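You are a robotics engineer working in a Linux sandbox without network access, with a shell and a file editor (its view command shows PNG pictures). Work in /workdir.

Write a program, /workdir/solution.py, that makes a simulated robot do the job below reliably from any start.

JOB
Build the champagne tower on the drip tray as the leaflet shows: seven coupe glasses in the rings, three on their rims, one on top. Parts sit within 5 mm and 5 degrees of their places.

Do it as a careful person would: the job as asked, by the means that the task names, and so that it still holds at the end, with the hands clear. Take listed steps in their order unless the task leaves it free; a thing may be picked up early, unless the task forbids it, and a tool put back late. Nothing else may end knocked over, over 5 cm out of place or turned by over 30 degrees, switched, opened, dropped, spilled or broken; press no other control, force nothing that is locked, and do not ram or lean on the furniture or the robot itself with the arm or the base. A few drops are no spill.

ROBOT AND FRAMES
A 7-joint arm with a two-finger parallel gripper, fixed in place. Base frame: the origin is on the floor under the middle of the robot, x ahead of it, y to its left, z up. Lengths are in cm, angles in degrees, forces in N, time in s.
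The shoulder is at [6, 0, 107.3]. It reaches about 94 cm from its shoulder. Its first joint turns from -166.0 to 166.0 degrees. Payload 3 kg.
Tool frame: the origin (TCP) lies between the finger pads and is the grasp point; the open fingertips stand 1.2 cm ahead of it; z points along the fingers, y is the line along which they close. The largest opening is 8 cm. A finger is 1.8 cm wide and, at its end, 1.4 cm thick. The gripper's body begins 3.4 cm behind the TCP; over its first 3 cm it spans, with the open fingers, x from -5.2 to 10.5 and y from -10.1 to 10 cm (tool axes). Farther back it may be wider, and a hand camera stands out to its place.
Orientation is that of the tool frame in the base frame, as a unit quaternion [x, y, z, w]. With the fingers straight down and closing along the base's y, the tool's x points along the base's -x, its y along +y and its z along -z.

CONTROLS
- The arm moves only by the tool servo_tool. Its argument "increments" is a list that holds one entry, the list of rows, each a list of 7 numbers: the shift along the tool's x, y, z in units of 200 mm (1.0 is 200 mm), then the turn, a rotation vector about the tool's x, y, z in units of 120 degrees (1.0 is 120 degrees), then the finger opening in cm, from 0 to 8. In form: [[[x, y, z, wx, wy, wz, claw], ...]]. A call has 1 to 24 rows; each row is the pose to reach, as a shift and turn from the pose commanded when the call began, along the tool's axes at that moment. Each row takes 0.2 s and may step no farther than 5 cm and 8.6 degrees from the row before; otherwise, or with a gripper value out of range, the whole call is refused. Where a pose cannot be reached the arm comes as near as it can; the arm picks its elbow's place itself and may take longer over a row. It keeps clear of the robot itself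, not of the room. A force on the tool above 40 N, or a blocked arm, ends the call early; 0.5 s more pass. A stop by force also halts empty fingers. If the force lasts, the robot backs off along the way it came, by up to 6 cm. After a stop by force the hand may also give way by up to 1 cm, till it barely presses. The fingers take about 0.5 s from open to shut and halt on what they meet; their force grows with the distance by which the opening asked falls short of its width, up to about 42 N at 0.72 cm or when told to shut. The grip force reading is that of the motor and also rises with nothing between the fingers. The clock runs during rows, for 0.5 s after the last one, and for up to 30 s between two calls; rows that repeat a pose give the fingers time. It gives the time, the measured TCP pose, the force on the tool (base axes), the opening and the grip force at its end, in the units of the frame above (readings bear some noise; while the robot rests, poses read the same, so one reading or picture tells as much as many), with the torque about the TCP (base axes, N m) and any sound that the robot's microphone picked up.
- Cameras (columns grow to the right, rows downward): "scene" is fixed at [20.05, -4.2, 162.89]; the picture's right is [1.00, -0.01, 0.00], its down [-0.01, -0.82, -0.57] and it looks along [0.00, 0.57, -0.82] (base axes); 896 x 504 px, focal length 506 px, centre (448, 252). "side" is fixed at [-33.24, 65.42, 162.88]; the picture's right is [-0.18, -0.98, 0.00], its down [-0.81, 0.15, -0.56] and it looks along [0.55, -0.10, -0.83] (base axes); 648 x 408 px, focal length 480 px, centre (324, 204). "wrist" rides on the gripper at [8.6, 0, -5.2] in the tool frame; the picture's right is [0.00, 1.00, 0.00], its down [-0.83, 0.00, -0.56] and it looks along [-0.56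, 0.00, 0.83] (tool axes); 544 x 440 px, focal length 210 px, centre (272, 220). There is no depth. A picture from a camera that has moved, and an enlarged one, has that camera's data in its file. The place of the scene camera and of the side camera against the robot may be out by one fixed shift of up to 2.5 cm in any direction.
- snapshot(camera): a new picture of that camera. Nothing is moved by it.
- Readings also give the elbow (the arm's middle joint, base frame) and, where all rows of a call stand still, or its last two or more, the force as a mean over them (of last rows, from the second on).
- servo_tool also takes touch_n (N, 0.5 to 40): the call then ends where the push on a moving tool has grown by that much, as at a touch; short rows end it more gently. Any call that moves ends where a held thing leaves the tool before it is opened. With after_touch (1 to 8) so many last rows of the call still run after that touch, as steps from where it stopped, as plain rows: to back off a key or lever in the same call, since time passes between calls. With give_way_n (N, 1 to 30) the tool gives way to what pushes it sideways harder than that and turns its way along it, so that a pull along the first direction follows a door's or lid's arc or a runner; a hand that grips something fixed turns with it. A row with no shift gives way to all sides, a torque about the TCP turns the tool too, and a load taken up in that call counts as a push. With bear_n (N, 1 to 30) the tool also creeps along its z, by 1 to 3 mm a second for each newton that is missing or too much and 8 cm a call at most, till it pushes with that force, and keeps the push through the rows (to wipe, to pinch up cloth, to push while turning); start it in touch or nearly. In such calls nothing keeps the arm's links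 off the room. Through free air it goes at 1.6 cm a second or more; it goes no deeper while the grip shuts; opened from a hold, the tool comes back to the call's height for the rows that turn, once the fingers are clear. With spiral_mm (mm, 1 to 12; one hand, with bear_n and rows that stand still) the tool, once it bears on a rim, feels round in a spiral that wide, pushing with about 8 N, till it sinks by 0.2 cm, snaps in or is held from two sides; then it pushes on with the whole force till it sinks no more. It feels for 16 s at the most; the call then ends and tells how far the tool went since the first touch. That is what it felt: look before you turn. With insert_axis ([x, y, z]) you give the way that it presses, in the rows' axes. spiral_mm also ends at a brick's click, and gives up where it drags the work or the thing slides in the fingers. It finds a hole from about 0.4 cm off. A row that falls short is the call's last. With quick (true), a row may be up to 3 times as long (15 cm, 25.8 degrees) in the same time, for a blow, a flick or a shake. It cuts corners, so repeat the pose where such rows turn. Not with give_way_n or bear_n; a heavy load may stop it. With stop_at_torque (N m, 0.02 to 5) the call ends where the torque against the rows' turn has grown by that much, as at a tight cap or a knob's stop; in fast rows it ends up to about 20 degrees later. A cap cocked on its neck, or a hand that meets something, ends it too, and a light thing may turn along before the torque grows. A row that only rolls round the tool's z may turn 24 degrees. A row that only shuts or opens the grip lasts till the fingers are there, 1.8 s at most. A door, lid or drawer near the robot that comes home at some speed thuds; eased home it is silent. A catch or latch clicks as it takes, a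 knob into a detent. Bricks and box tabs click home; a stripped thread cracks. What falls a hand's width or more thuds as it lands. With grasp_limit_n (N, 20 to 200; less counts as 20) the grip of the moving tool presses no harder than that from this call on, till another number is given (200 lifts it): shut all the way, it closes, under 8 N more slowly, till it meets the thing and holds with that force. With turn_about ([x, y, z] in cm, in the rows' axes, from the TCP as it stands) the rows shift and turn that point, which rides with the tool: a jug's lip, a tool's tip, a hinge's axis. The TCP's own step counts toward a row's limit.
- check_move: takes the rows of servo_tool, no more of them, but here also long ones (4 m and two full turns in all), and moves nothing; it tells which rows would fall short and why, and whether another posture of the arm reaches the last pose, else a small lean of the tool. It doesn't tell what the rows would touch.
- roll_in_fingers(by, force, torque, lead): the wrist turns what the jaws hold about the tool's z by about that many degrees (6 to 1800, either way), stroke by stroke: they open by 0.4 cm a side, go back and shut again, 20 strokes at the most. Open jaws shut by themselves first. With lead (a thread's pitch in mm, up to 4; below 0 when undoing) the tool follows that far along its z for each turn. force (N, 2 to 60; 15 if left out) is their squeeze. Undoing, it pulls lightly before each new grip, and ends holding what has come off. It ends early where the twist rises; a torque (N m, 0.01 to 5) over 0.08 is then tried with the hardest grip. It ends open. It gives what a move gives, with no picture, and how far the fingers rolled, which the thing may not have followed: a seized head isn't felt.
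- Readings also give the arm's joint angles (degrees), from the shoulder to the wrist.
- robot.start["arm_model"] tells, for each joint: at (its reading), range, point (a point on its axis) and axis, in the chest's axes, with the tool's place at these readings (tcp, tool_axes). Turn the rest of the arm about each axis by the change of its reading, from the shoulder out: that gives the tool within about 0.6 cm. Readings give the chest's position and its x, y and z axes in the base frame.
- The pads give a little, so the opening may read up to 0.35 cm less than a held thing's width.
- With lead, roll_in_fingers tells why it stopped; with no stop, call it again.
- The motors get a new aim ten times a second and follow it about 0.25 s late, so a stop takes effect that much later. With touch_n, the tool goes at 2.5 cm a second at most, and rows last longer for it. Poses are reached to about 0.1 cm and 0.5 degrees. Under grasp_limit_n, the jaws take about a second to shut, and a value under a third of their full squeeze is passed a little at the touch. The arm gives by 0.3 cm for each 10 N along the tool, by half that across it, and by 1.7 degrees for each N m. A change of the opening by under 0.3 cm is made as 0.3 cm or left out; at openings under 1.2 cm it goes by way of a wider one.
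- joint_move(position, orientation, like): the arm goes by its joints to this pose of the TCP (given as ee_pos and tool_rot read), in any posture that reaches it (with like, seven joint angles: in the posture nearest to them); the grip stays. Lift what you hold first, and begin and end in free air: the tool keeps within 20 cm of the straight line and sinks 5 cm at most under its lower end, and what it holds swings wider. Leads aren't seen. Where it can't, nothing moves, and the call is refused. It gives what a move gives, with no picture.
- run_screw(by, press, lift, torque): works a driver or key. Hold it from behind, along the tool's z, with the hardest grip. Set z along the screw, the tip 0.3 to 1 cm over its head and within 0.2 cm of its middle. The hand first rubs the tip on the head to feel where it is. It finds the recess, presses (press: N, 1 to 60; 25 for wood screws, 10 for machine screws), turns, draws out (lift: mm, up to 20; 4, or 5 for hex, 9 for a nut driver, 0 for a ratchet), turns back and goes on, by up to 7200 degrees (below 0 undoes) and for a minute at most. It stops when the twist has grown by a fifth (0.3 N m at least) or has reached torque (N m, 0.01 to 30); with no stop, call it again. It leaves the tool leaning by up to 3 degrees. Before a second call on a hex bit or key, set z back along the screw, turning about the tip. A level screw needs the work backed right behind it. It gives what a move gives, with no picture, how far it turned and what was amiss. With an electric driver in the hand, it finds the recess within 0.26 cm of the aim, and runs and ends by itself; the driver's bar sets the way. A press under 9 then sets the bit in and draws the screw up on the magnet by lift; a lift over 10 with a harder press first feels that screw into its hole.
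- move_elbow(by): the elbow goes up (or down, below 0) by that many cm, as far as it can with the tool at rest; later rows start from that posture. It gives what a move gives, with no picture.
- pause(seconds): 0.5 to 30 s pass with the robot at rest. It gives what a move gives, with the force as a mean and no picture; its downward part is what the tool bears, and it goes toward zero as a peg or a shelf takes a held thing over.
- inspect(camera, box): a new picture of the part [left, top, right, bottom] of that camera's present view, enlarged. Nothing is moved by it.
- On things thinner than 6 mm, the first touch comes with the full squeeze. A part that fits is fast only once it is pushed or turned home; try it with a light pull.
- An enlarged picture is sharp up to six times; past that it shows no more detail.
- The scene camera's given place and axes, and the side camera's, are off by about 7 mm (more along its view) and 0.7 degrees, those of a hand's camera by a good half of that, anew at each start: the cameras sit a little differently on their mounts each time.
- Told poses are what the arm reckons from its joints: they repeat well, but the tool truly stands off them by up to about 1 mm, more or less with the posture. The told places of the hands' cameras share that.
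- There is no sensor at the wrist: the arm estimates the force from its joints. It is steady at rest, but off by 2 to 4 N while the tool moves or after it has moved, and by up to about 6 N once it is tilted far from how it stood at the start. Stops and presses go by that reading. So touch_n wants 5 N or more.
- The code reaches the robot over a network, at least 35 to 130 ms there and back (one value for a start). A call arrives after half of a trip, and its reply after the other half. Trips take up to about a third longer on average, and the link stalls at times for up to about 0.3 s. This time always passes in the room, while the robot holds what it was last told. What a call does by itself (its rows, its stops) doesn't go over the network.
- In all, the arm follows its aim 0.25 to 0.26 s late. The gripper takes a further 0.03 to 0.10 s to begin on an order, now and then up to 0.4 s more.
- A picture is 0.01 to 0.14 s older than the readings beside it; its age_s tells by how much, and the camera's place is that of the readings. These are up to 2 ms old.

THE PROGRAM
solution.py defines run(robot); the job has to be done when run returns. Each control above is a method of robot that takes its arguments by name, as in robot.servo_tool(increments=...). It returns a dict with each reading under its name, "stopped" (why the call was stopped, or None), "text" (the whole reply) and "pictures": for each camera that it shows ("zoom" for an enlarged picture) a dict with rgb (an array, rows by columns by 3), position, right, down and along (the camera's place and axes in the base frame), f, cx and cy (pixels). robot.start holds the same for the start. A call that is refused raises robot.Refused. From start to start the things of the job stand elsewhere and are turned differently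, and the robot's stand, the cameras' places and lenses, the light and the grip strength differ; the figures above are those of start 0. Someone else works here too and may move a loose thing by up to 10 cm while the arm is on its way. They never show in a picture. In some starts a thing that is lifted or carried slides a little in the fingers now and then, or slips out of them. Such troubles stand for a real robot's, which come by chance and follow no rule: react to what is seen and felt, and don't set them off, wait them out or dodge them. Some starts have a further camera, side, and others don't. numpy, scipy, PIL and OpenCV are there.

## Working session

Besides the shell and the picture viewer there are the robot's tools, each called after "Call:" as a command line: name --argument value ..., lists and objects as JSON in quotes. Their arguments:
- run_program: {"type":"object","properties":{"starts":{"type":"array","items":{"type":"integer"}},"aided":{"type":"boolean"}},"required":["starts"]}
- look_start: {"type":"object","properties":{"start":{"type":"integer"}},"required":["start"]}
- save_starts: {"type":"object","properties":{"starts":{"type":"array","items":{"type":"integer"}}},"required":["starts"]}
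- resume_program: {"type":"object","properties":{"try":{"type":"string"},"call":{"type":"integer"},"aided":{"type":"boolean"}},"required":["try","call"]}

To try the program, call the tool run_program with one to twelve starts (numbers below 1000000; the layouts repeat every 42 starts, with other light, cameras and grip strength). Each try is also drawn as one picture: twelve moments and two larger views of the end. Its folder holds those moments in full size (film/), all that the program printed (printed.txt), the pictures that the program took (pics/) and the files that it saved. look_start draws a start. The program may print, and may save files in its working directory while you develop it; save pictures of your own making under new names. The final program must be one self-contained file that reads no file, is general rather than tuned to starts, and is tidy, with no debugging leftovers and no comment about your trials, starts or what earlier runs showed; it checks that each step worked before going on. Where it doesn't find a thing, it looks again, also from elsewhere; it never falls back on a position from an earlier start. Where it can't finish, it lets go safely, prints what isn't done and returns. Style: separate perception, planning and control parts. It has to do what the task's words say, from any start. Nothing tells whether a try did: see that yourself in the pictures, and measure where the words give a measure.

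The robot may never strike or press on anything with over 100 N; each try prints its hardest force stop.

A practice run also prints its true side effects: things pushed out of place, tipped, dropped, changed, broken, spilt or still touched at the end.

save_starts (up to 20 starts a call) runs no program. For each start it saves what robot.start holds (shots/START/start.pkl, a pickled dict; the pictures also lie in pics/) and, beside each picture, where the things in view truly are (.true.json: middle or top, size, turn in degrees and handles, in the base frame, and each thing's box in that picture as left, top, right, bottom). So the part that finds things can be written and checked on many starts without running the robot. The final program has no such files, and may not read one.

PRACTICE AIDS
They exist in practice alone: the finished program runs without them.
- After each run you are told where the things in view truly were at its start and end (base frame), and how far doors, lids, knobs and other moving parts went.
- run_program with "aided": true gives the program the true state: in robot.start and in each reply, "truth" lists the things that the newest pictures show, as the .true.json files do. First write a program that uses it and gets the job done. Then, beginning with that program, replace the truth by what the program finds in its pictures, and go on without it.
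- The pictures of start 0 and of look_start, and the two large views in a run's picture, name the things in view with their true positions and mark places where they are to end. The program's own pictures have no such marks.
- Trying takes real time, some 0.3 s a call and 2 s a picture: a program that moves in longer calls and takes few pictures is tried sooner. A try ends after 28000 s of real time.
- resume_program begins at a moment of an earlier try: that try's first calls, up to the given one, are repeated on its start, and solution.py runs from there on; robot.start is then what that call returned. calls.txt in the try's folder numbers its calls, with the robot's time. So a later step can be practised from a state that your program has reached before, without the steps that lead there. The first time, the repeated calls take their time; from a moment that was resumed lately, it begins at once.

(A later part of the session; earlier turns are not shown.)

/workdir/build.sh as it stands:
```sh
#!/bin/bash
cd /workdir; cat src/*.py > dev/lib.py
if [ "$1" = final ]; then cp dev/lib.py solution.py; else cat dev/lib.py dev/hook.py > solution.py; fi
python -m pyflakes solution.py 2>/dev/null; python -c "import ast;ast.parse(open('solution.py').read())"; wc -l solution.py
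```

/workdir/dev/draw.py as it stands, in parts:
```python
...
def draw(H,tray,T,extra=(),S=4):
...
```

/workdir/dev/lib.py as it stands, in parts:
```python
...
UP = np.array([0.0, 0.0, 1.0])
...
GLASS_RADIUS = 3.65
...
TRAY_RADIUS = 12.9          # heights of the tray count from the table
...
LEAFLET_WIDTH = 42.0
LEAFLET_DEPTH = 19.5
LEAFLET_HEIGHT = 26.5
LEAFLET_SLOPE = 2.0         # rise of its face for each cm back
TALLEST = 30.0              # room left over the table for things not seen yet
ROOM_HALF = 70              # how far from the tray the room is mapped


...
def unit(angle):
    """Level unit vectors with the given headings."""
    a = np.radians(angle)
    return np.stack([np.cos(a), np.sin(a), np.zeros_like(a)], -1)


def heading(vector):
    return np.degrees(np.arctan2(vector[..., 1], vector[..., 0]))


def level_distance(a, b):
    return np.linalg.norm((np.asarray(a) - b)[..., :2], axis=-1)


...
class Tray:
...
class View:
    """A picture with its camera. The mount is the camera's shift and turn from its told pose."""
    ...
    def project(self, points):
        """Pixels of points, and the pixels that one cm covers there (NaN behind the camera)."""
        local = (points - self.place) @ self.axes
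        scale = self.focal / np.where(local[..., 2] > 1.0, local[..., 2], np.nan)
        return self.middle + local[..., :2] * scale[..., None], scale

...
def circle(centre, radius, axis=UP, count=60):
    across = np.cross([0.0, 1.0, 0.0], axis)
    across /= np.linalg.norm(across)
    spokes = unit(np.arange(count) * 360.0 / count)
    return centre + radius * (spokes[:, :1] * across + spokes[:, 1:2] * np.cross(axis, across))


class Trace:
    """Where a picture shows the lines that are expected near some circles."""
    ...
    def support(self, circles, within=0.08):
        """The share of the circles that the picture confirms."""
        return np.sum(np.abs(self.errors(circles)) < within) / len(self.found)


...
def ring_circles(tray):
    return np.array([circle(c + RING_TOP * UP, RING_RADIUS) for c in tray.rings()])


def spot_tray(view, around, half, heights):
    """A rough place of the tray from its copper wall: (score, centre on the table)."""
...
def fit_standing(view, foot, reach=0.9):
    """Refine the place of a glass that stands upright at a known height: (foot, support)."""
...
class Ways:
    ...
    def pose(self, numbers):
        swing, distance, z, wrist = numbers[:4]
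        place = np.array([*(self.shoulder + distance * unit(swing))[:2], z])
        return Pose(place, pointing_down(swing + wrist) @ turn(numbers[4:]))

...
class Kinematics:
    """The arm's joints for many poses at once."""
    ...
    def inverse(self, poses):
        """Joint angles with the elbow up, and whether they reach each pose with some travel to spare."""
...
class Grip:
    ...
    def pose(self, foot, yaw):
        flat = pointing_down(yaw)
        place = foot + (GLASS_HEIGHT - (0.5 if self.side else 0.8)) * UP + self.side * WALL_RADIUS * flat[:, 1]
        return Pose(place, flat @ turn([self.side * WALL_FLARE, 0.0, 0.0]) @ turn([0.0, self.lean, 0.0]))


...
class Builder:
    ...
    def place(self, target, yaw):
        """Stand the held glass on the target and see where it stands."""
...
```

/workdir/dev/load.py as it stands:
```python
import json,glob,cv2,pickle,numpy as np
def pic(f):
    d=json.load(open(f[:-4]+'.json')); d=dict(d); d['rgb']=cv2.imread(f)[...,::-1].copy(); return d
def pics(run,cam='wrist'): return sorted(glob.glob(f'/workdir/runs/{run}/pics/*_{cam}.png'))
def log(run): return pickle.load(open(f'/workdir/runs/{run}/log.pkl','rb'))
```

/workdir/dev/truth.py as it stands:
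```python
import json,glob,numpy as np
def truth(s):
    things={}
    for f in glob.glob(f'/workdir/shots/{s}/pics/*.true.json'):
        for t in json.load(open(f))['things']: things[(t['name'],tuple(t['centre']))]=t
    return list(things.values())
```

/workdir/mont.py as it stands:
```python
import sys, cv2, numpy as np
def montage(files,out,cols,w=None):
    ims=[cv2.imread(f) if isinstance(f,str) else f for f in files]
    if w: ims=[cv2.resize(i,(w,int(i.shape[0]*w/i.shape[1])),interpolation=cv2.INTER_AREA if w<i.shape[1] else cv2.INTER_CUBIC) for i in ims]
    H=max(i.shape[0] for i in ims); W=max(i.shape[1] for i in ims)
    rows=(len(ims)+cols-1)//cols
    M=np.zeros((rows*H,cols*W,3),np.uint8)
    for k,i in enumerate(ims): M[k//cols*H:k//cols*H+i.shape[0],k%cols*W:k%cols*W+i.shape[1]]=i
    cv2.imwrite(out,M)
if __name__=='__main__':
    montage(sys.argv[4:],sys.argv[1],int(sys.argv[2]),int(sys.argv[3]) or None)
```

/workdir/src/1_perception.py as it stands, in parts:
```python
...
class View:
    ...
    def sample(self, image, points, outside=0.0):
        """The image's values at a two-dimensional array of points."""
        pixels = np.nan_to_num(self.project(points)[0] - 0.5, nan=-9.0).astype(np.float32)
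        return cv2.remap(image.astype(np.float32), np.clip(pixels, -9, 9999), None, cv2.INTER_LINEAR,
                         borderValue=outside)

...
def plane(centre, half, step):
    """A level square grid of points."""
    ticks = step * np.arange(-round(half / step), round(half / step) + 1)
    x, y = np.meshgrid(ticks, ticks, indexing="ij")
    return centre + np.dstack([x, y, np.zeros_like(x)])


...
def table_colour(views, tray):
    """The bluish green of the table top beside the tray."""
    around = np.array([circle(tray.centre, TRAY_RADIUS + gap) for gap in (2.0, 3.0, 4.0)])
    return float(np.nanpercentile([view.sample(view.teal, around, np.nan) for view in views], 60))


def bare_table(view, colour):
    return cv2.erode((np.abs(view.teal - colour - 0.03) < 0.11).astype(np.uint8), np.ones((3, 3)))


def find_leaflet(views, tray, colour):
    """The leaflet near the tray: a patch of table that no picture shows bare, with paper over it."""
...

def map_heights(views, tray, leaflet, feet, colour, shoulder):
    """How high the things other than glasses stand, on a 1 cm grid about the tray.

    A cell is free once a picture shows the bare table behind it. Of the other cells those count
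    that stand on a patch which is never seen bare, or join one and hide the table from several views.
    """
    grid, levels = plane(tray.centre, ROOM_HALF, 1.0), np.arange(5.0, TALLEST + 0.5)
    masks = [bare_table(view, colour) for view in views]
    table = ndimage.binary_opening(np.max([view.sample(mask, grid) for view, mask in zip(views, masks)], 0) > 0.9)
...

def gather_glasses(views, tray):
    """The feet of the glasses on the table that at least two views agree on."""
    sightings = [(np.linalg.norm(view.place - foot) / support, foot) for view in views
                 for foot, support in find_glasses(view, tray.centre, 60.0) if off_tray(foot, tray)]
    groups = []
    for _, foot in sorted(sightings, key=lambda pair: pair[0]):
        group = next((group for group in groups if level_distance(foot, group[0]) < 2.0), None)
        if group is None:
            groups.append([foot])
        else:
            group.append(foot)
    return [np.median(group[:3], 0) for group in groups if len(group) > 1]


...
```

View /workdir/v/m.png

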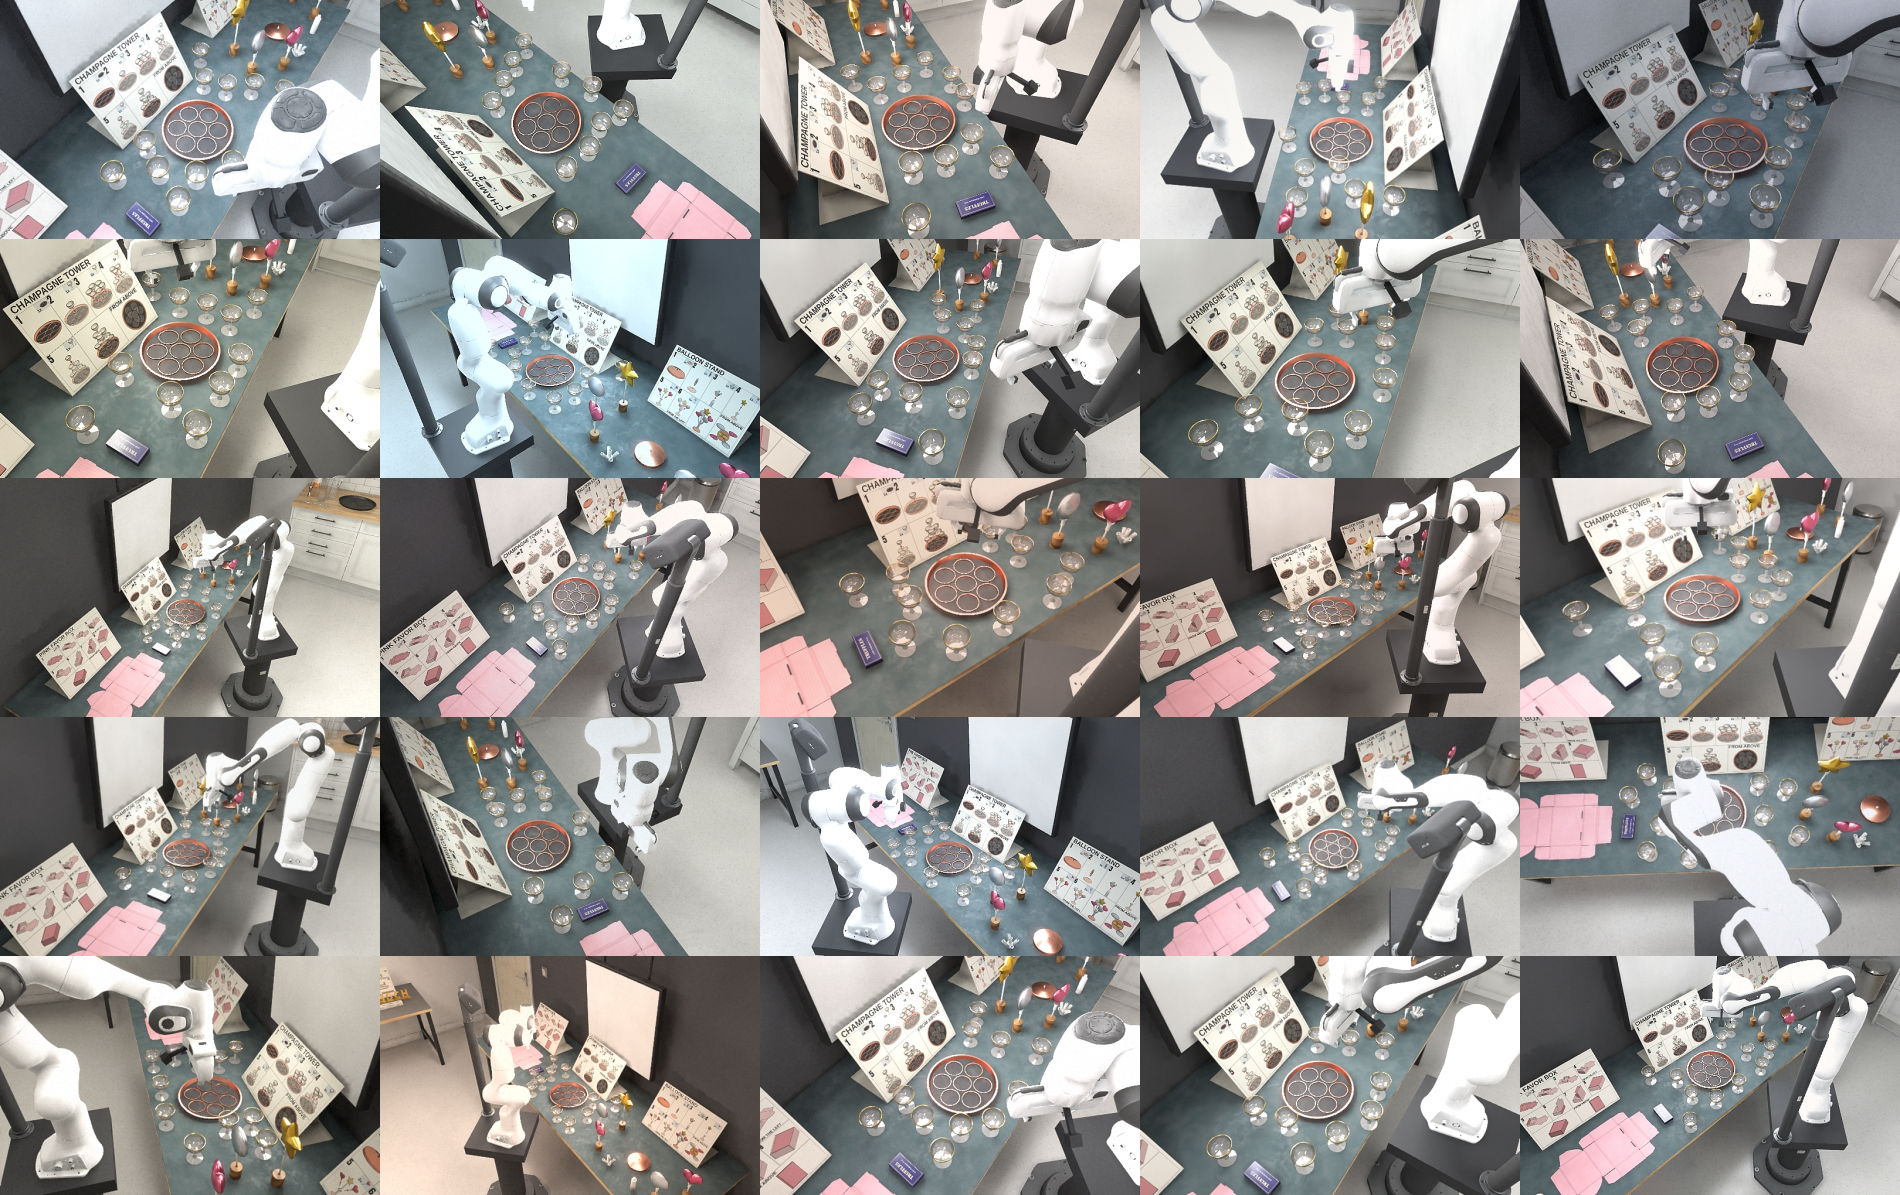

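```bash
cd /workdir && cat runs/012_start0/dev.txt | cut -c1-330; python - <<'E'
import sys; sys.path.insert(0,'dev')
from load import *
import numpy as np
L=log('012_start0')
for n,name,k,r in L['log']:
    if n>=24 and name!='snapshot': print(n,name,r.get('ee_pos'),r.get('joint angles'),r.get('elbow'),len(k.get('increments',[[]])[0]))
E
grep -l check_move runs/*/calls.txt
```

```text
[17] joint_move [87.0, 33.0, 3.5, 76.7, -13.1, 36.4, -161.4]
[25] text: out of reach, approached as far as the arm can: row 3 (row 3: the arm would meet the robot's body; short by 3.8 cm and 2.0 degrees)
[34] joint_move [91.0, -28.6, 0.4, 123.2, -8.4, 51.3, -165.0]
[36] text: out of reach, approached as far as the arm can: row 6 (row 6: the arm would meet the robot's body; short by 2.6 cm and 2.0 degrees)
[37] text: out of reach, approached as far as the arm can: row 1 (row 1: the arm would meet the robot's body; short by 1.5 cm and 0.0 degrees)
[37] TROUBLE in take_stock the arm stopped on its way (None)
[37] real 27 s
25 servo_tool [-18.37, 60.99, 131.96] [145.9, -0.9, -32.5, 95.4, -9.2, 51.4, -164.9] [3.1, 7.29, 139.01] 8
26 servo_tool [-18.37, 61.04, 112.1] [139.7, 3.9, -28.1, 119.6, -11.0, 22.9, -160.8] [1.31, 9.1, 138.31] 8
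27 servo_tool [-11.78, 80.07, 112.03] [116.0, 34.1, -17.2, 76.8, 4.7, 35.7, -170.8] [-2.4, 22.88, 129.0] 8
29 servo_tool [12.4, 77.71, 132.08] [100.2, 28.5, -21.6, 56.4, 5.8, 62.0, -172.3] [5.1, 22.01, 131.38] 10
31 servo_tool [29.39, 57.47, 132.1] [100.5, -8.7, -28.8, 103.1, -15.0, 50.5, -161.3] [9.51, 3.1, 139.6] 9
33 servo_tool [6.29, 50.0, 132.1] [111.9, -29.8, -15.5, 122.5, -21.2, 53.7, -156.0] [11.31, -7.29, 138.72] 9
34 joint_move [6.29, 49.99, 132.05] [91.0, -28.6, 0.4, 123.2, -8.4, 51.3, -165.0] [6.1, -7.9, 139.0] 0
36 servo_tool [-1.03, 36.75, 132.04] [98.7, -51.1, 3.2, 137.7, -4.2, 59.0, -168.7] [8.49, -19.3, 133.61] 8
37 servo_tool [-1.02, 36.79, 132.03] [98.6, -51.0, 3.2, 137.6, -4.2, 59.0, -168.7] [8.49, -19.2, 133.59] 8
runs/007_start4/calls.txt
runs/008_start15/calls.txt
runs/008_start27/calls.txt
runs/008_start3/calls.txt
runs/008_start7/calls.txt
```

View /workdir/runs/012_start0/film.png

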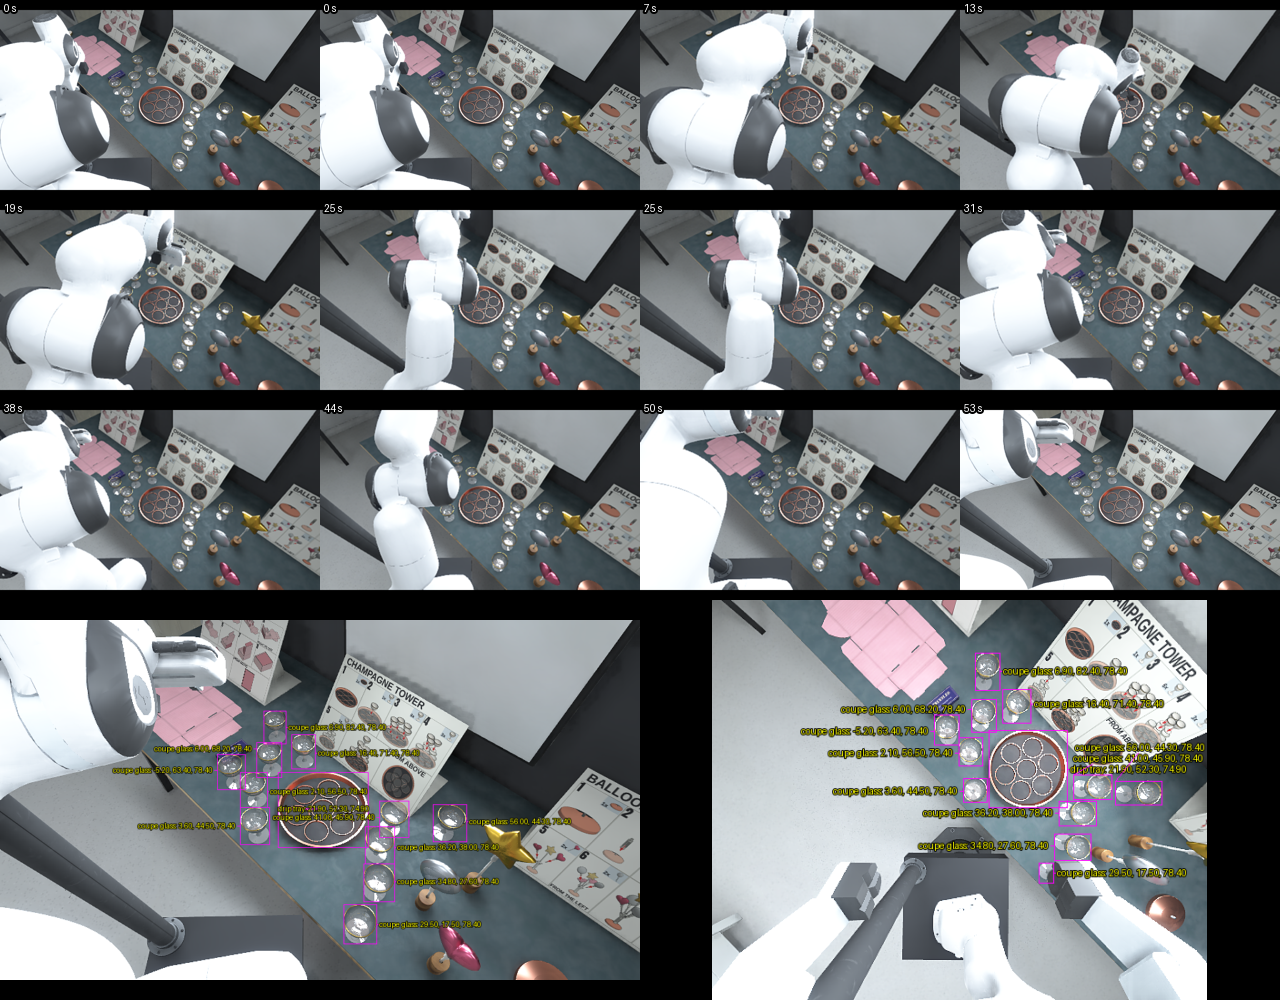

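```bash
cd /workdir && grep -n check_move runs/008_start15/calls.txt | head -3; grep -n -B2 -A6 check_move runs/008_start15/solution.py | head -40; grep -i -m6 "reach\|short" runs/008_start15/printed.txt | cut -c1-400; python - <<'E'
import pickle,numpy as np,sys
sys.path.insert(0,'dev')
from truth import truth
from lib import *
for s in range(40):
    S=pickle.load(open(f'shots/{s}/start.pkl','rb'))
    T=truth(s); sh=np.array([6,0,107.3])
    G=np.array([t['centre'] for t in T if t['name']=='coupe glass'])
    tr=[t for t in T if t['name']=='drip tray'][0]
    h=heading(G-sh); r=level_distance(G,sh)
    print(s,np.round(S['pictures']['scene']['position']),np.round(S['pictures']['side']['position']),'tray hd %.0f r %.0f'%(heading(np.array(tr['centre'])-sh),level_distance(tr['centre'],sh)),'gl hd %.0f..%.0f r %.0f..%.0f'%(h.min(),h.max(),r.min(),r.max()),len(G))
print(S.keys())
E
```

```text
13:13 18.7 s check_move
16:16 20.8 s check_move
21:21 23.5 s check_move
481-
482-    def can_follow(self, poses):
483:        return "every row is in reach" in self.robot.check_move(increments=self.rows(poses))["text"]
484-
485-import pickle,time
486-def run(robot):
487-    sh=np.array(robot.start['chest position'])+robot.start['arm_model']['point'][0]
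488-    ways=Ways(sh); arm=Arm(robot,ways); log=[]
489-    def snap(tag,cam='wrist'):
--
504-        far=r>48
505-        pose=ways.pose(np.array([az,min(r-10,70),c[2]+42,355,0,32,0]) if far else np.array([az,max(r+9,36),c[2]+42,185,0,15,0]))
506:        print(a,b,r,robot.check_move(increments=arm.rows([pose]))['text'])
507-        try: arm.move(pose)
508-        except Trouble as e: print(e)
509-        print(arm.reading['joint angles']); snap('grid')
510-        if a==27 or a==-27:
511-            for cam in robot.start['pictures']:
512-                if cam!='wrist': snap(cam,cam)
0 12 67.84551224334702 every row is in reach
27 14 74.8825452327546 every row is in reach
30 -6 58.17710108626638 every row is in reach
24 -24 39.87651752649879 every row is in reach
0 -24 31.845512243347013 every row is in reach
-24 -24 39.87651752649879 every row is in reach
0 [ 20.  -4. 163.] [-33.  65. 163.] tray hd 73 r 55 gl hd 37..100 r 29..82 11
1 [-41.  68. 182.] [ 30.  91. 161.] tray hd 56 r 54 gl hd 15..87 r 35..85 11
2 [ 29. -58. 175.] [  2.  98. 152.] tray hd 52 r 49 gl hd 16..92 r 30..74 11
3 [ -4. -45. 151.] [ 51. -84. 174.] tray hd 15 r 43 gl hd -38..59 r 21..73 11
4 [ 59. -52. 138.] [ -5.  43. 138.] tray hd 21 r 59 gl hd -6..50 r 34..85 11
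5 [ 35. -26. 154.] [-31.  61. 154.] tray hd 51 r 54 gl hd 13..87 r 34..78 11
6 [  2. -47. 137.] [-29. -96. 186.] tray hd 22 r 45 gl hd -15..64 r 24..76 11
7 [ 47. -42. 170.] [-37.  81. 148.] tray hd 65 r 62 gl hd 31..99 r 42..85 11
8 [ 78. -70. 169.] [ -8.  55. 147.] tray hd 29 r 63 gl hd -2..57 r 41..82 11
9 [-74.  51. 177.] [ -6. 108. 153.] tray hd 73 r 55 gl hd 40..97 r 31..86 11
10 [-68.  67. 167.] [-136.   87.  223.] tray hd 63 r 51 gl hd 17..94 r 30..75 11
11 [-30.  46. 159.] [-77.  56. 217.] tray hd 58 r 49 gl hd 9..98 r 29..80 11
12 [ 25. -22. 155.] [-34.  32. 155.] tray hd 58 r 49 gl hd 16..90 r 29..75 11
13 [-49.  48. 135.] [-114.   53.  172.] tray hd 61 r 56 gl hd 32..98 r 35..82 11
14 [ 51. -37. 146.] [-45.  46. 142.] tray hd 49 r 55 gl hd 20..91 r 34..83 11
15 [-15.  82. 189.] [-13. 154. 181.] tray hd 23 r 56 gl hd -10..52 r 38..89 11
16 [ -0. -56. 188.] [ 75.  90. 182.] tray hd 17 r 44 gl hd -33..62 r 27..69 11
17 [ 77. -42. 172.] [ 47. -87. 197.] tray hd 61 r 56 gl hd 27..95 r 35..83 11
18 [-29.  69. 148.] [-72.  42. 215.] tray hd 60 r 60 gl hd 28..89 r 39..86 11
19 [ 44. -38. 160.] [  9.  15. 206.] tray hd 14 r 48 gl hd -32..53 r 30..75 11
20 [ -3.  95. 167.] [ 25. -78. 167.] tray hd 18 r 54 gl hd -16..53 r 32..81 11
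21 [ 45. -50. 176.] [  62. -125.  223.] tray hd 58 r 49 gl hd 17..91 r 29..74 11
22 [ 70. -42. 167.] [-20.  65. 162.] tray hd 60 r 60 gl hd 29..87 r 40..86 11
23 [ 21. -32. 163.] [ 10.  68. 162.] tray hd 22 r 45 gl hd -24..56 r 23..74 11
24 [-37.  69. 157.] [-92.  50. 214.] tray hd 73 r 55 gl hd 35..108 r 30..85 11
25 [ 13.  62. 163.] [-31. 132. 183.] tray hd 20 r 49 gl hd -20..55 r 28..74 11
26 [-11. -40. 156.] [-109.  -62.  232.] tray hd -37 r 54 gl hd -79..-7 r 34..73 11
27 [-26. -56. 136.] [ 88.  84. 155.] tray hd -32 r 55 gl hd -62..-3 r 35..89 11
28 [ 38.  -3. 160.] [-40.  57. 160.] tray hd 73 r 55 gl hd 33..98 r 33..84 11
29 [-77.  88. 156.] [-119.   47.  177.] tray hd 65 r 62 gl hd 37..90 r 39..86 11
30 [-41.  69. 139.] [-102.   92.  178.] tray hd 55 r 59 gl hd 17..92 r 40..81 11
31 [-28.  64. 151.] [-79.  89. 200.] tray hd 51 r 54 gl hd 12..92 r 37..81 11
32 [  1.  74. 139.] [-30. 129. 180.] tray hd 15 r 43 gl hd -41..59 r 21..73 11
33 [-59.  62. 180.] [-136.   75.  227.] tray hd 73 r 55 gl hd 34..107 r 33..86 11
34 [-17.  63. 160.] [ 48. -38. 166.] tray hd 65 r 62 gl hd 27..95 r 44..84 11
35 [-12.  35. 138.] [  91. -107.  179.] tray hd 27 r 61 gl hd -2..56 r 43..84 11
36 [-45.  64. 141.] [ 32. -38. 144.] tray hd 56 r 54 gl hd 15..86 r 32..81 11
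37 [ 25. -51. 155.] [-26. -80. 212.] tray hd 9 r 42 gl hd -27..55 r 25..64 11
38 [ 17. -24. 160.] [ -8. -54. 224.] tray hd 16 r 59 gl hd -19..51 r 39..87 11
39 [-45.  37. 149.] [ 58. -52. 176.] tray hd 58 r 49 gl hd 11..92 r 30..72 11
dict_keys(['stopped', 'text', 'clock', 'ee_pos', 'tool_rot', 'wrist_force', 'ft_torque', 'grip_width', 'grasp_force', 'joint angles', 'elbow', 'chest position', 'chest axes', 'pictures', 'arm_model'])
```

```bash
cd /workdir && python - <<'E'
import sys; sys.path.insert(0,'dev')
from load import *
from lib import *
from mont import montage
ims=[]
for s in (3,6,10,17,20,21,26,27):
    v=View(pic(f'shots/{s}/pics/000_side.png')); im=cv2.imread(f'shots/{s}/pics/000_side.png')
    for z in np.arange(74,165,10):
        p=v.project(np.array([-12.,15,z]))[0]
        if np.isfinite(p).all(): cv2.circle(im,tuple(int(a) for a in p),2,(0,0,255),-1)
    ims.append(im)
montage(ims,'v/m.png',4,480)
E
```

```text
(no output)
```

View /workdir/v/m.png

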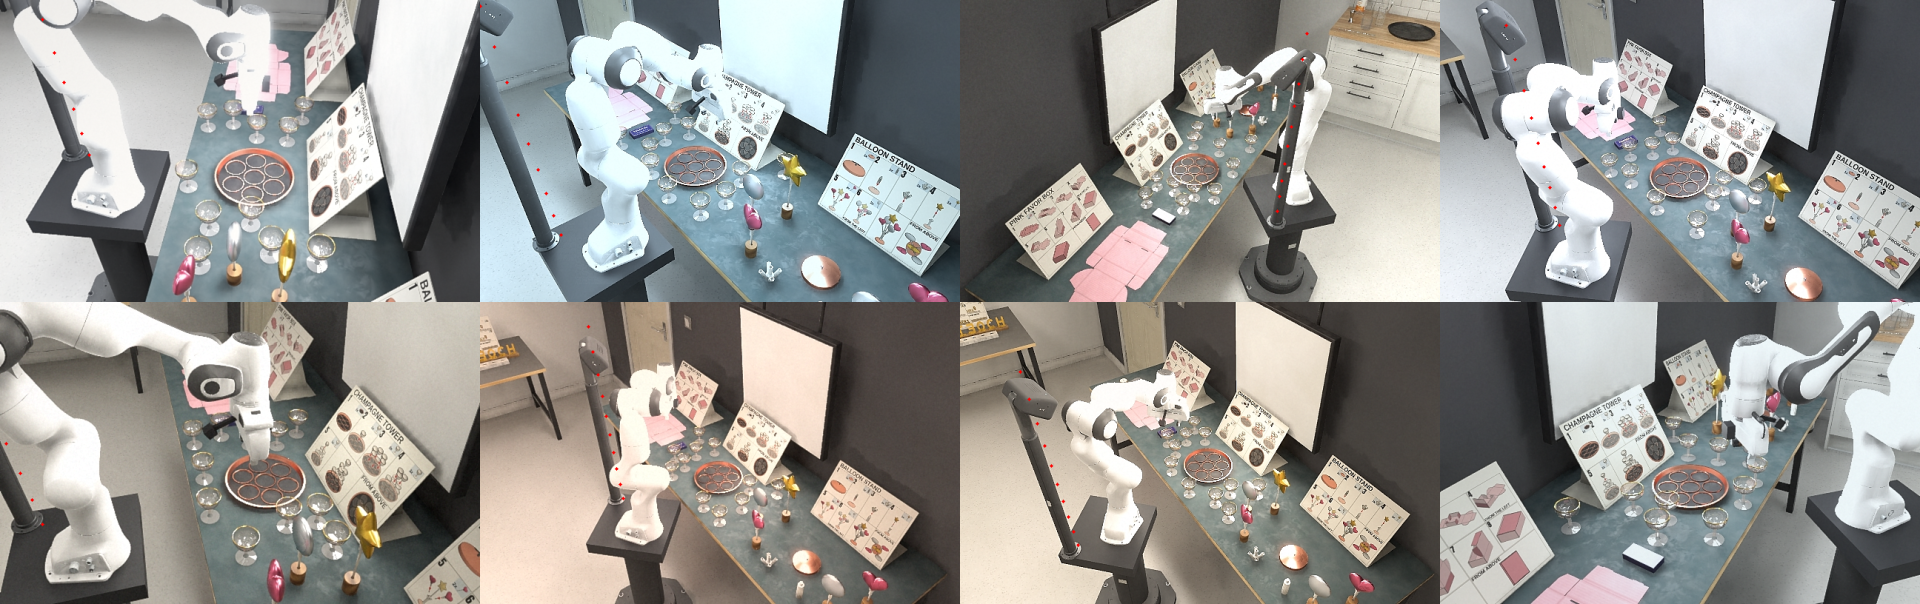

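```bash
cd /workdir && grep -n "MOVED\|TROUBLE\|PLAN 0\|PLAN 10" runs/012_start4/dev.txt | cut -c1-200 | head -12; python - <<'E'
import sys; sys.path.insert(0,'dev')
from load import *
from lib import *
np.set_printoptions(precision=1,suppress=True,linewidth=200)
L=log('012_start4'); K=Kinematics(L['start'])
print(L['start']['arm_model']['range'])
last=[r['truth'] for n,_,_,r in L['log'] if r.get('truth')]
G=np.array([t['centre'] for T in last[-40:] for t in T if t['name']=='coupe glass']); r=level_distance(G,K.shoulder); print(G[r.argmax()],r.max())
for bend in (48,40,35,31):
  K.low[3]=bend
  out=[]
  for lean in (24,35,42,50,58,66,75):
    best=0
    for sgn,w in ((1,355),(-1,180),(1,360-25),(1,370)):
        rs=np.arange(80,95,0.1)
        P=[K.ways.pose(np.array([10,r,74+8.0,w,0,lean*sgn,0])) for r in rs]
        j,ok=K.inverse(P)
        if ok.any() and rs[ok].max()>best: best=rs[ok].max(); bj=j[ok][-1]; bw=w
    out.append('%d: %.1f (w%d j2 %.0f j6 %.0f)'%(lean,best,bw,bj[1],bj[5]))
  print(bend,out)
E
```

```text
5:[51] PLAN 0 slot Grip(side=0, lean=24) [91.04  8.19 74.08] r85 -> [60.78 20.59 74.58] psi [349. 349.] ease [0.4 1. ]
7:[56]   see MOVED
9:[56] PLAN 0 slot Grip(side=0, lean=0) [37.07 37.21 74.08] r48 -> [60.78 20.59 74.58] psi [215. 214.] ease [1. 1.]
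[[-164.0, 164.0], [-99.0, 99.0], [-164.0, 164.0], [6.0, 174.0], [-164.0, 164.0], [-33.0, 179.0], [-209.0, 119.0]]
[94.8 11.5 78.4] 89.53292243638649
48 ['24: 86.4 (w355 j2 72 j6 36)', '35: 88.5 (w180 j2 75 j6 22)', '42: 89.3 (w180 j2 77 j6 13)', '50: 89.7 (w180 j2 79 j6 3)', '58: 89.4 (w180 j2 81 j6 -8)', '66: 88.6 (w180 j2 84 j6 -19)', '75: 88.7 (w335 j2 75 j6 30)']
40 ['24: 87.2 (w355 j2 76 j6 40)', '35: 89.2 (w355 j2 79 j6 26)', '42: 90.0 (w355 j2 80 j6 17)', '50: 90.4 (w180 j2 83 j6 6)', '58: 90.2 (w180 j2 85 j6 -4)', '66: 89.5 (w335 j2 79 j6 23)', '75: 89.7 (w335 j2 80 j6 29)']
35 ['24: 87.5 (w180 j2 79 j6 42)', '35: 89.5 (w355 j2 81 j6 28)', '42: 90.3 (w355 j2 83 j6 19)', '50: 90.7 (w355 j2 86 j6 10)', '58: 90.5 (w180 j2 88 j6 -2)', '66: 90.1 (w335 j2 83 j6 23)', '75: 90.2 (w335 j2 83 j6 27)']
31 ['24: 87.6 (w355 j2 80 j6 44)', '35: 89.7 (w180 j2 83 j6 30)', '42: 90.5 (w180 j2 85 j6 21)', '50: 90.9 (w180 j2 88 j6 10)', '58: 90.7 (w180 j2 90 j6 -0)', '66: 90.3 (w335 j2 84 j6 23)', '75: 90.4 (w335 j2 85 j6 27)']
```

```bash
cd /workdir && python - <<'E'
import sys; sys.path.insert(0,'dev')
from load import *
from lib import *
from mont import montage
a=cv2.imread('shots/6/pics/000_side.png')[130:230,420:520]; b=cv2.imread('shots/6/pics/000_scene.png')[150:250,796:896]
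montage([a,b],'v/m.png',2,500)
E
```

```text
(no output)
```

View /workdir/v/m.png

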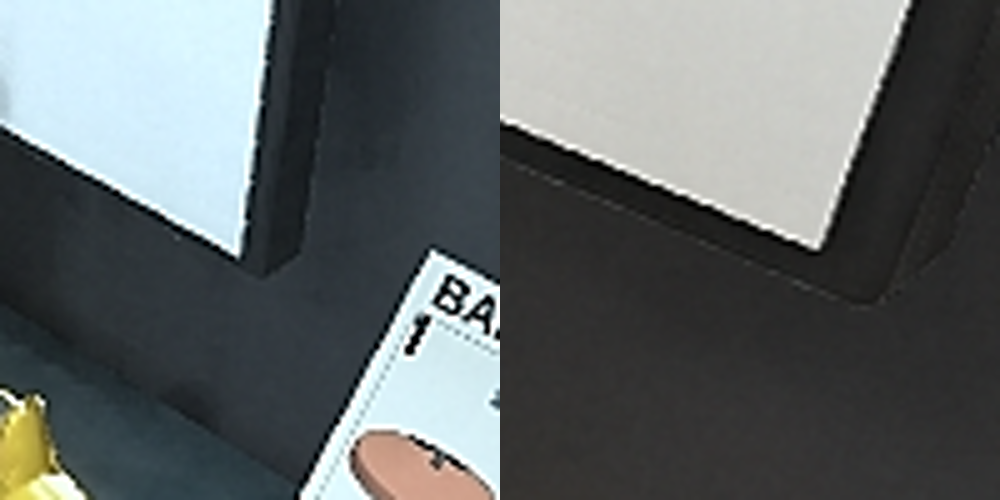

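```bash
cd /workdir && python - <<'E'
import sys; sys.path.insert(0,'dev')
from load import *
from lib import *
np.set_printoptions(precision=1,suppress=True,linewidth=200)
A=View(pic('shots/6/pics/000_side.png')); B=View(pic('shots/6/pics/000_scene.png'))
for pa,pb in (((468,181.6),(860,200.2)),((472.4,185.4),(870.4,210.8))):
    r=least_squares(lambda p:np.r_[A.project(p)[0]-pa,B.project(p)[0]-pb],[83,-10,100]); print(r.x,r.fun)
def ray(v,p,z):
    d=v.axes@np.r_[(np.array(p)-v.middle)/v.focal,1]; return v.place+d*(z-v.place[2])/d[2]
print('table edge',ray(A,(420,130+305/5),74),ray(A,(420+295/5,130+478/5),74))
E
```

```text
[ 83.8 -19.9  94.4] [-0.2 -0.6  0.1  0.3]
[ 84.5 -21.2  93.2] [-0.  -0.2  0.   0.1]
table edge [91.5  3.1 74. ] [ 92.6 -21.1  74. ]
```

```bash
cd /workdir && python - <<'E'
import re
p='src/1_perception.py'; s=open(p).read()
a=s.index('def map_heights'); b=s.index('def gather_glasses')
new='''def map_room(views, tray, leaflet, feet, colour, shoulder):
    """Which 1 cm cells over the table are taken by things other than glasses.

    A cell is free once a picture shows the bare table behind it. Of the other cells those count
    that stand on a patch which is never seen bare, or join one and hide the table from several views.
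    The wall begins at the table's far edge, and room is left for what hangs on it.
    """
    grid, levels = plane(tray.centre, ROOM_HALF, 1.0), np.arange(5.0, TALLEST + 0.5)
    masks = [bare_table(view, colour) for view in views]
    table = ndimage.binary_opening(np.max([view.sample(mask, grid) for view, mask in zip(views, masks)], 0) > 0.9)

    def on_table(points):
        cells = np.moveaxis((points - grid[0, 0])[..., :2], -1, 0)
        return ndimage.map_coordinates(table, cells, order=0)

    fingers = ndimage.binary_dilation(~np.any(masks, 0), iterations=3)
    free, hiding = np.zeros((2, *table.shape, len(levels)), int)
    for view, mask in zip(views, masks):
        height, mask = view.place[2] - tray.centre[2], np.where(fingers, 0.5, mask)
        for index, level in enumerate(levels[levels < height - 1]):
            seen = view.sample(mask, grid + level * UP, np.nan)
            free[..., index] += seen > 0.9
            hiding[..., index] += (seen < 0.1) & on_table(view.place + (grid - view.place) * height / (height - level))
    past_edge = np.any([on_table(shoulder + share * (grid - shoulder)) for share in np.linspace(0, 1, 80)], 0)
    along, back = np.abs((grid - leaflet.edge) @ unit(leaflet.yaw - 90.0)), (grid - leaflet.edge) @ unit(leaflet.yaw)
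    known = (along < LEAFLET_WIDTH / 2 + 3) & (back > -3) & (back < LEAFLET_DEPTH)
    known |= level_distance(grid, tray.centre) < TRAY_RADIUS + 2
    for foot in feet:
        known |= level_distance(grid, foot) < GLASS_RADIUS + 1.2
    standing = (free == 0) & ndimage.binary_opening(past_edge & ~table & ~known)[..., None]
    solid = ndimage.binary_propagation(standing, mask=standing | (free == 0) & (hiding >= 3) & ~known[..., None])
    paper = np.clip((back + 0.5) * LEAFLET_SLOPE, 0, LEAFLET_HEIGHT) * (along < LEAFLET_WIDTH / 2 + 0.5)
    heights = np.maximum(np.where(solid, levels + 0.5, 0.0).max(2), paper * (back < LEAFLET_DEPTH))
    z, to_wall = np.arange(ROOM_HEIGHT), wall_distance(grid, table, leaflet)[..., None]
    return (z <= heights[..., None]) | (to_wall < np.where(z > HANGING_ABOVE, HANGING_DEPTH, 0.0))


def wall_distance(grid, table, leaflet):
    """How far the grid's points lie before the table's far edge, which runs behind the leaflet."""
    normals = unit(leaflet.yaw + np.arange(-8.0, 8.1, 0.5))
    depths = np.sort((grid[table] - leaflet.edge) @ normals.T, 0)[-20]
    depth = np.clip(depths.min(), LEAFLET_DEPTH, LEAFLET_DEPTH + HANGING_DEPTH)
    return depth - (grid - leaflet.edge) @ normals[depths.argmin()]


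'''
open(p,'w').write(s[:a]+new+s[b:])
p='src/0_head.py'; s=open(p).read()
s=s.replace('''ROOM_HALF = 70              # how far from the tray the room is mapped
''','''HANGING_DEPTH = 9.0         # room left for things that hang on the wall
HANGING_ABOVE = 17.0
ROOM_HALF = 70              # how far from the tray the room is mapped
ROOM_HEIGHT = 70
''')
open(p,'w').write(s)
E
./build.sh; cat > dev/t_room.py <<'E'
import sys,pickle,time,glob; sys.path.insert(0,'dev'); sys.path.insert(0,'.')
from lib import *; import lib; from truth import truth; from mont import montage; from draw import draw; from load import *
np.set_printoptions(precision=1,suppress=True,linewidth=200)
ims=[]
wd=lib.wall_distance
def spy(grid,table,lf):
    d=wd(grid,table,lf); g=np.array(np.gradient(d))[:,70,70]
    print('  wall %.1f behind tray, normal %.1f (leaflet %.1f)'%(d[70,70],heading(-g),lf.yaw)); return d
lib.wall_distance=spy
for run in sys.argv[1:]:
    s=int(run.split('start')[1]); L=log(run)
    if 'survey' in L:
        S=L['survey']; tray=Tray(*S['tray']); F=pics(run)[1:24]; V=[View(pic(f),S['mount']) for f in F]
    else:
        tray=Tray(*L['tray']); V=[View(p,L['mount']) for tag,p in L['log'] if tag in('pan','grid')]
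    T=truth(s%42); print(run,'tray yaw',[t['yaw'] for t in T if t['name']=='drip tray'])
    col=table_colour(V,tray); lf=find_leaflet(V,tray,col)
    loose=[np.array([*t['centre'][:2],tray.centre[2]]) for t in T if t['name']=='coupe glass']
    R=map_room(V,tray,lf,loose,col,np.array([6,0,107.3]))
    H=np.minimum(31,(R*np.arange(70)).max(2)); ims.append(draw(H,tray,T,S=3))
montage(ims,'v/m2.png',4)
E
python dev/t_room.py 009_start4 009_start6 009_start8 009_start20 009_start24 012_start4 012_start6 012_start20
```

```text
1287 solution.py
009_start4 tray yaw [-45.0]
  wall 44.5 behind tray, normal 45.0 (leaflet 44.0)
009_start6 tray yaw [-90.0]
  wall 45.0 behind tray, normal -0.0 (leaflet 2.0)
009_start8 tray yaw [-49.0]
  wall 42.4 behind tray, normal 45.0 (leaflet 45.0)
009_start20 tray yaw [-90.0]
  wall 45.0 behind tray, normal -0.0 (leaflet 1.0)
009_start24 tray yaw [-45.0]
  wall 45.0 behind tray, normal 45.5 (leaflet 44.0)
012_start4 tray yaw [-45.0]
  wall 45.0 behind tray, normal 44.5 (leaflet 44.0)
012_start6 tray yaw [-90.0]
  wall 45.0 behind tray, normal -0.0 (leaflet 2.0)
012_start20 tray yaw [-90.0]
  wall 45.0 behind tray, normal -0.0 (leaflet 1.0)
```

View /workdir/v/m2.png

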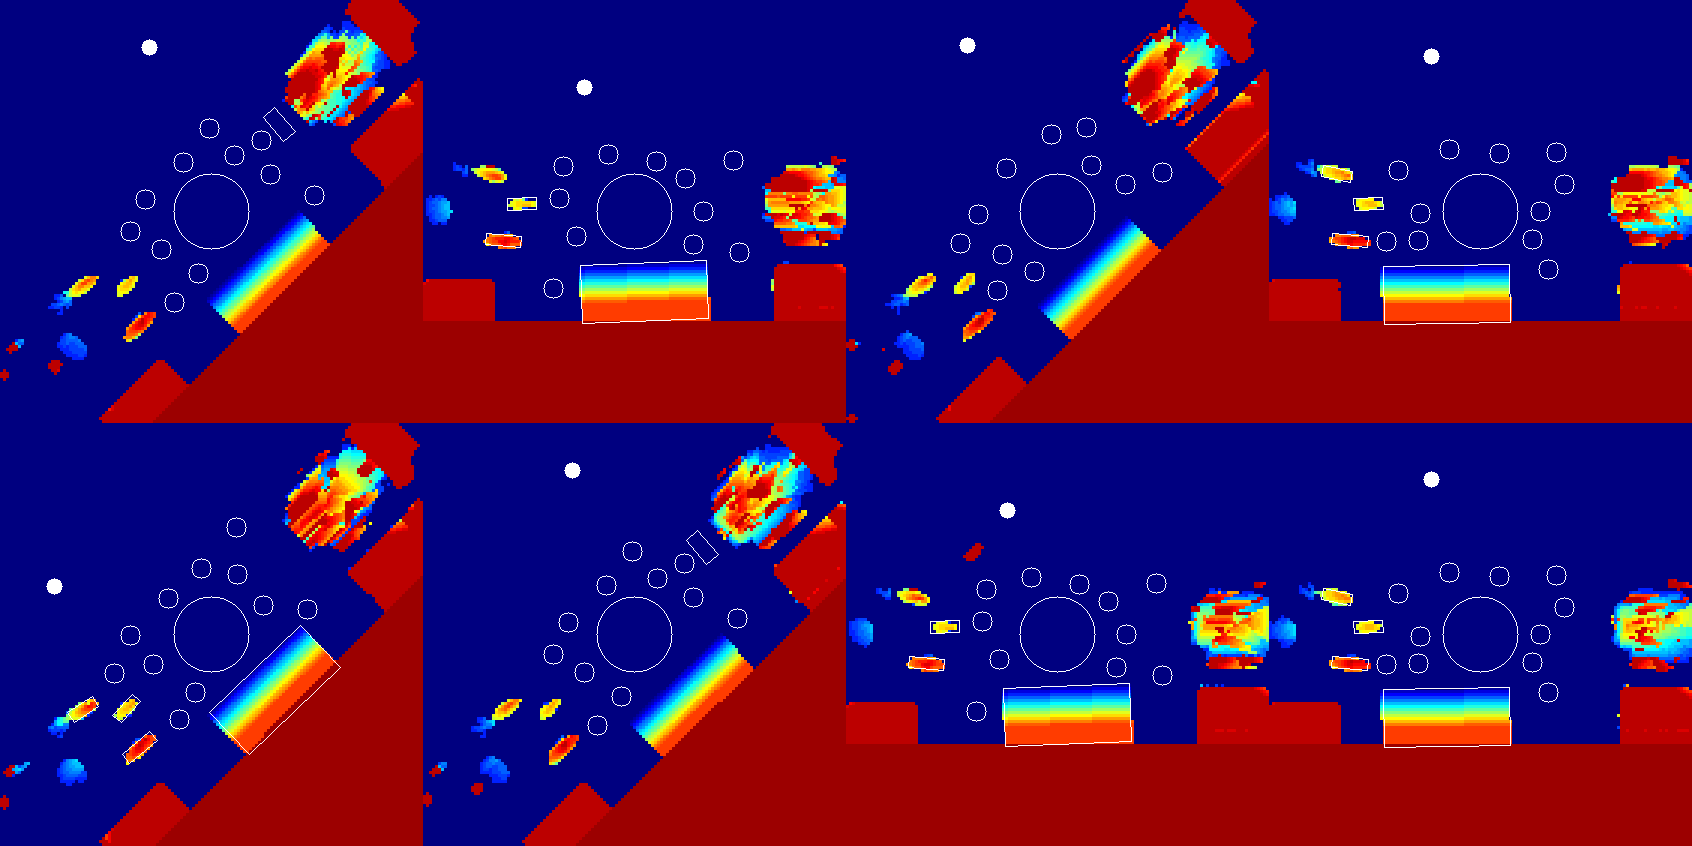

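```bash
cd /workdir && python - <<'E'
import sys; sys.path.insert(0,'dev')
from load import *
from lib import *
np.set_printoptions(precision=2,suppress=True,linewidth=200)
for run in ('012_start6','012_start4'):
    L=log(run); S=L['survey']; tray=Tray(*S['tray']); F=pics(run)[-17:]; V=[View(pic(f),S['mount']) for f in F]
    T=[r['truth'] for n,_,_,r in L['log'] if r.get('truth')]
    G={tuple(t['centre']) for TT in T[-17:] for t in TT if t['name']=='coupe glass' and level_distance(t['centre'],tray.centre)<12}
    V=sorted(V,key=lambda v:level_distance(v.place,tray.centre))[:6]
    print(run,[ (round(level_distance(v.place,tray.centre)),round(v.place[2]-74)) for v in V])
    slots=sorted([np.array(g)-4.4*UP for g in G],key=lambda g:g[2])+[tray.centre+18.1*UP]+list(tray.centre+9.3*UP+4.39*unit(tray.yaw+30+60*np.arange(2)))
    for g in slots:
        R=[fit_standing(v,g) for v in V]
        print(' ',g-tray.centre,np.array([s for f,s in R]),np.array([level_distance(f,g) for f,s in R]))
    c=ring_circles(tray)
    print('  tray',np.array([Trace(v,v.green,c,0.45,18).support(c,0.2) for v in V]),[ (round(s,2),(p-tray.centre).round(1)) for s,p in (spot_tray(v,tray.centre,15,tray.centre[2:]) for v in V)])
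E
```

```text
012_start6 [(12, 67), (15, 67), (17, 47), (17, 67), (18, 47), (26, 67)]
  [ 6.52 -3.95  0.54] [0.   0.   0.23 0.   0.37 0.  ] [0.   0.   0.29 0.   0.12 0.  ]
  [ 0.02 -7.65  0.54] [0.   0.   0.15 0.   0.33 0.  ] [0.   0.   0.11 0.   0.12 0.  ]
  [-6.68 -3.85  0.54] [0.   0.   0.15 0.   0.42 0.25] [0.   0.   0.2  0.   0.12 0.26]
  [6.52 3.65 0.54] [0.   0.   0.33 0.   0.32 0.  ] [0.   0.   0.11 0.   0.06 0.  ]
  [ 0.12 -0.05  0.54] [0. 0. 0. 0. 0. 0.] [0. 0. 0. 0. 0. 0.]
  [-6.58  3.75  0.54] [0.   0.18 0.28 0.   0.   0.  ] [0.   0.29 0.13 0.   0.   0.  ]
  [0.02 7.45 0.54] [0.   0.   0.35 0.   0.2  0.  ] [0.   0.   0.11 0.   0.14 0.  ]
  [-4.48 -0.15  9.34] [0.18 0.   0.58 0.23 0.25 0.  ] [0.13 0.   0.2  0.2  0.1  0.  ]
  [ 2.12 -3.95  9.34] [0.   0.23 0.13 0.   0.28 0.38] [0.   0.35 0.24 0.   0.18 0.36]
  [2.22 3.65 9.34] [0.   0.   0.35 0.2  0.37 0.33] [0.   0.   0.1  0.13 0.03 0.29]
  [ 0.   0.  18.1] [0.  0.1 0.  0.  0.  0. ] [0.   0.33 0.   0.   0.   0.  ]
  [2.2 3.8 9.3] [0.   0.   0.28 0.2  0.4  0.37] [0.   0.   0.26 0.08 0.09 0.16]
  [-2.19  3.8   9.3 ] [0. 0. 0. 0. 0. 0.] [0. 0. 0. 0. 0. 0.]
  tray [0.11 0.23 0.41 0.18 0.36 0.31] [(0.14, array([-0.5,  0. ,  0. ])), (0.11, array([0., 0., 0.])), (0.2, array([0. , 0.5, 0. ])), (0.14, array([0., 0., 0.])), (0.18, array([ 0. , -0.5,  0. ])), (0.12, array([0., 0., 0.]))]
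012_start4 [(12, 64), (16, 64), (16, 48), (17, 48), (20, 64), (29, 64)]
  [0.02 0.01 0.42] [0.   0.   0.17 0.13 0.   0.23] [0.   0.   0.1  0.59 0.   0.27]
  [ 5.42 -5.49  0.42] [0.22 0.32 0.42 0.33 0.37 0.47] [0.24 0.21 0.16 0.16 0.26 0.08]
  [2.02 7.21 0.42] [0.32 0.28 0.48 0.18 0.38 0.28] [0.24 0.09 0.13 0.2  0.29 0.32]
  [-5.38  5.21  0.42] [0.17 0.47 0.35 0.35 0.   0.32] [0.26 0.13 0.14 0.28 0.   0.18]
  [-7.38 -1.99  0.42] [0.   0.43 0.32 0.27 0.28 0.42] [0.   0.15 0.09 0.19 0.26 0.16]
  [7.32 1.81 0.42] [0.18 0.   0.53 0.55 0.17 0.15] [0.25 0.   0.14 0.24 0.26 0.2 ]
  [-1.98 -7.49  0.42] [0.   0.38 0.27 0.42 0.38 0.43] [0.   0.17 0.19 0.28 0.35 0.21]
  [ 4.22 -1.29  9.22] [0.32 0.47 0.53 0.58 0.5  0.48] [0.29 0.17 0.12 0.18 0.29 0.23]
  [-1.08  4.21  9.22] [0.33 0.48 0.55 0.57 0.37 0.55] [0.21 0.09 0.08 0.17 0.2  0.15]
  [-3.18 -3.19  9.22] [0.4  0.35 0.57 0.78 0.42 0.58] [0.17 0.13 0.08 0.19 0.27 0.15]
  [ 0.   0.  18.1] [0.   0.17 0.   0.   0.18 0.  ] [0.   0.24 0.   0.   0.54 0.  ]
  [3.11 3.09 9.3 ] [0. 0. 0. 0. 0. 0.] [0. 0. 0. 0. 0. 0.]
  [-1.12  4.24  9.3 ] [0.33 0.48 0.53 0.58 0.38 0.55] [0.15 0.05 0.04 0.08 0.15 0.09]
  tray [0.29 0.6  0.64 0.59 0.45 0.73] [(0.37, array([-0.5,  0. ,  0. ])), (0.38, array([-0.5,  0. ,  0. ])), (0.35, array([-0.5,  0.5,  0. ])), (0.31, array([ 0. , -0.5,  0. ])), (0.25, array([0., 0., 0.])), (0.29, array([-0.5,  0. ,  0. ]))]
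```

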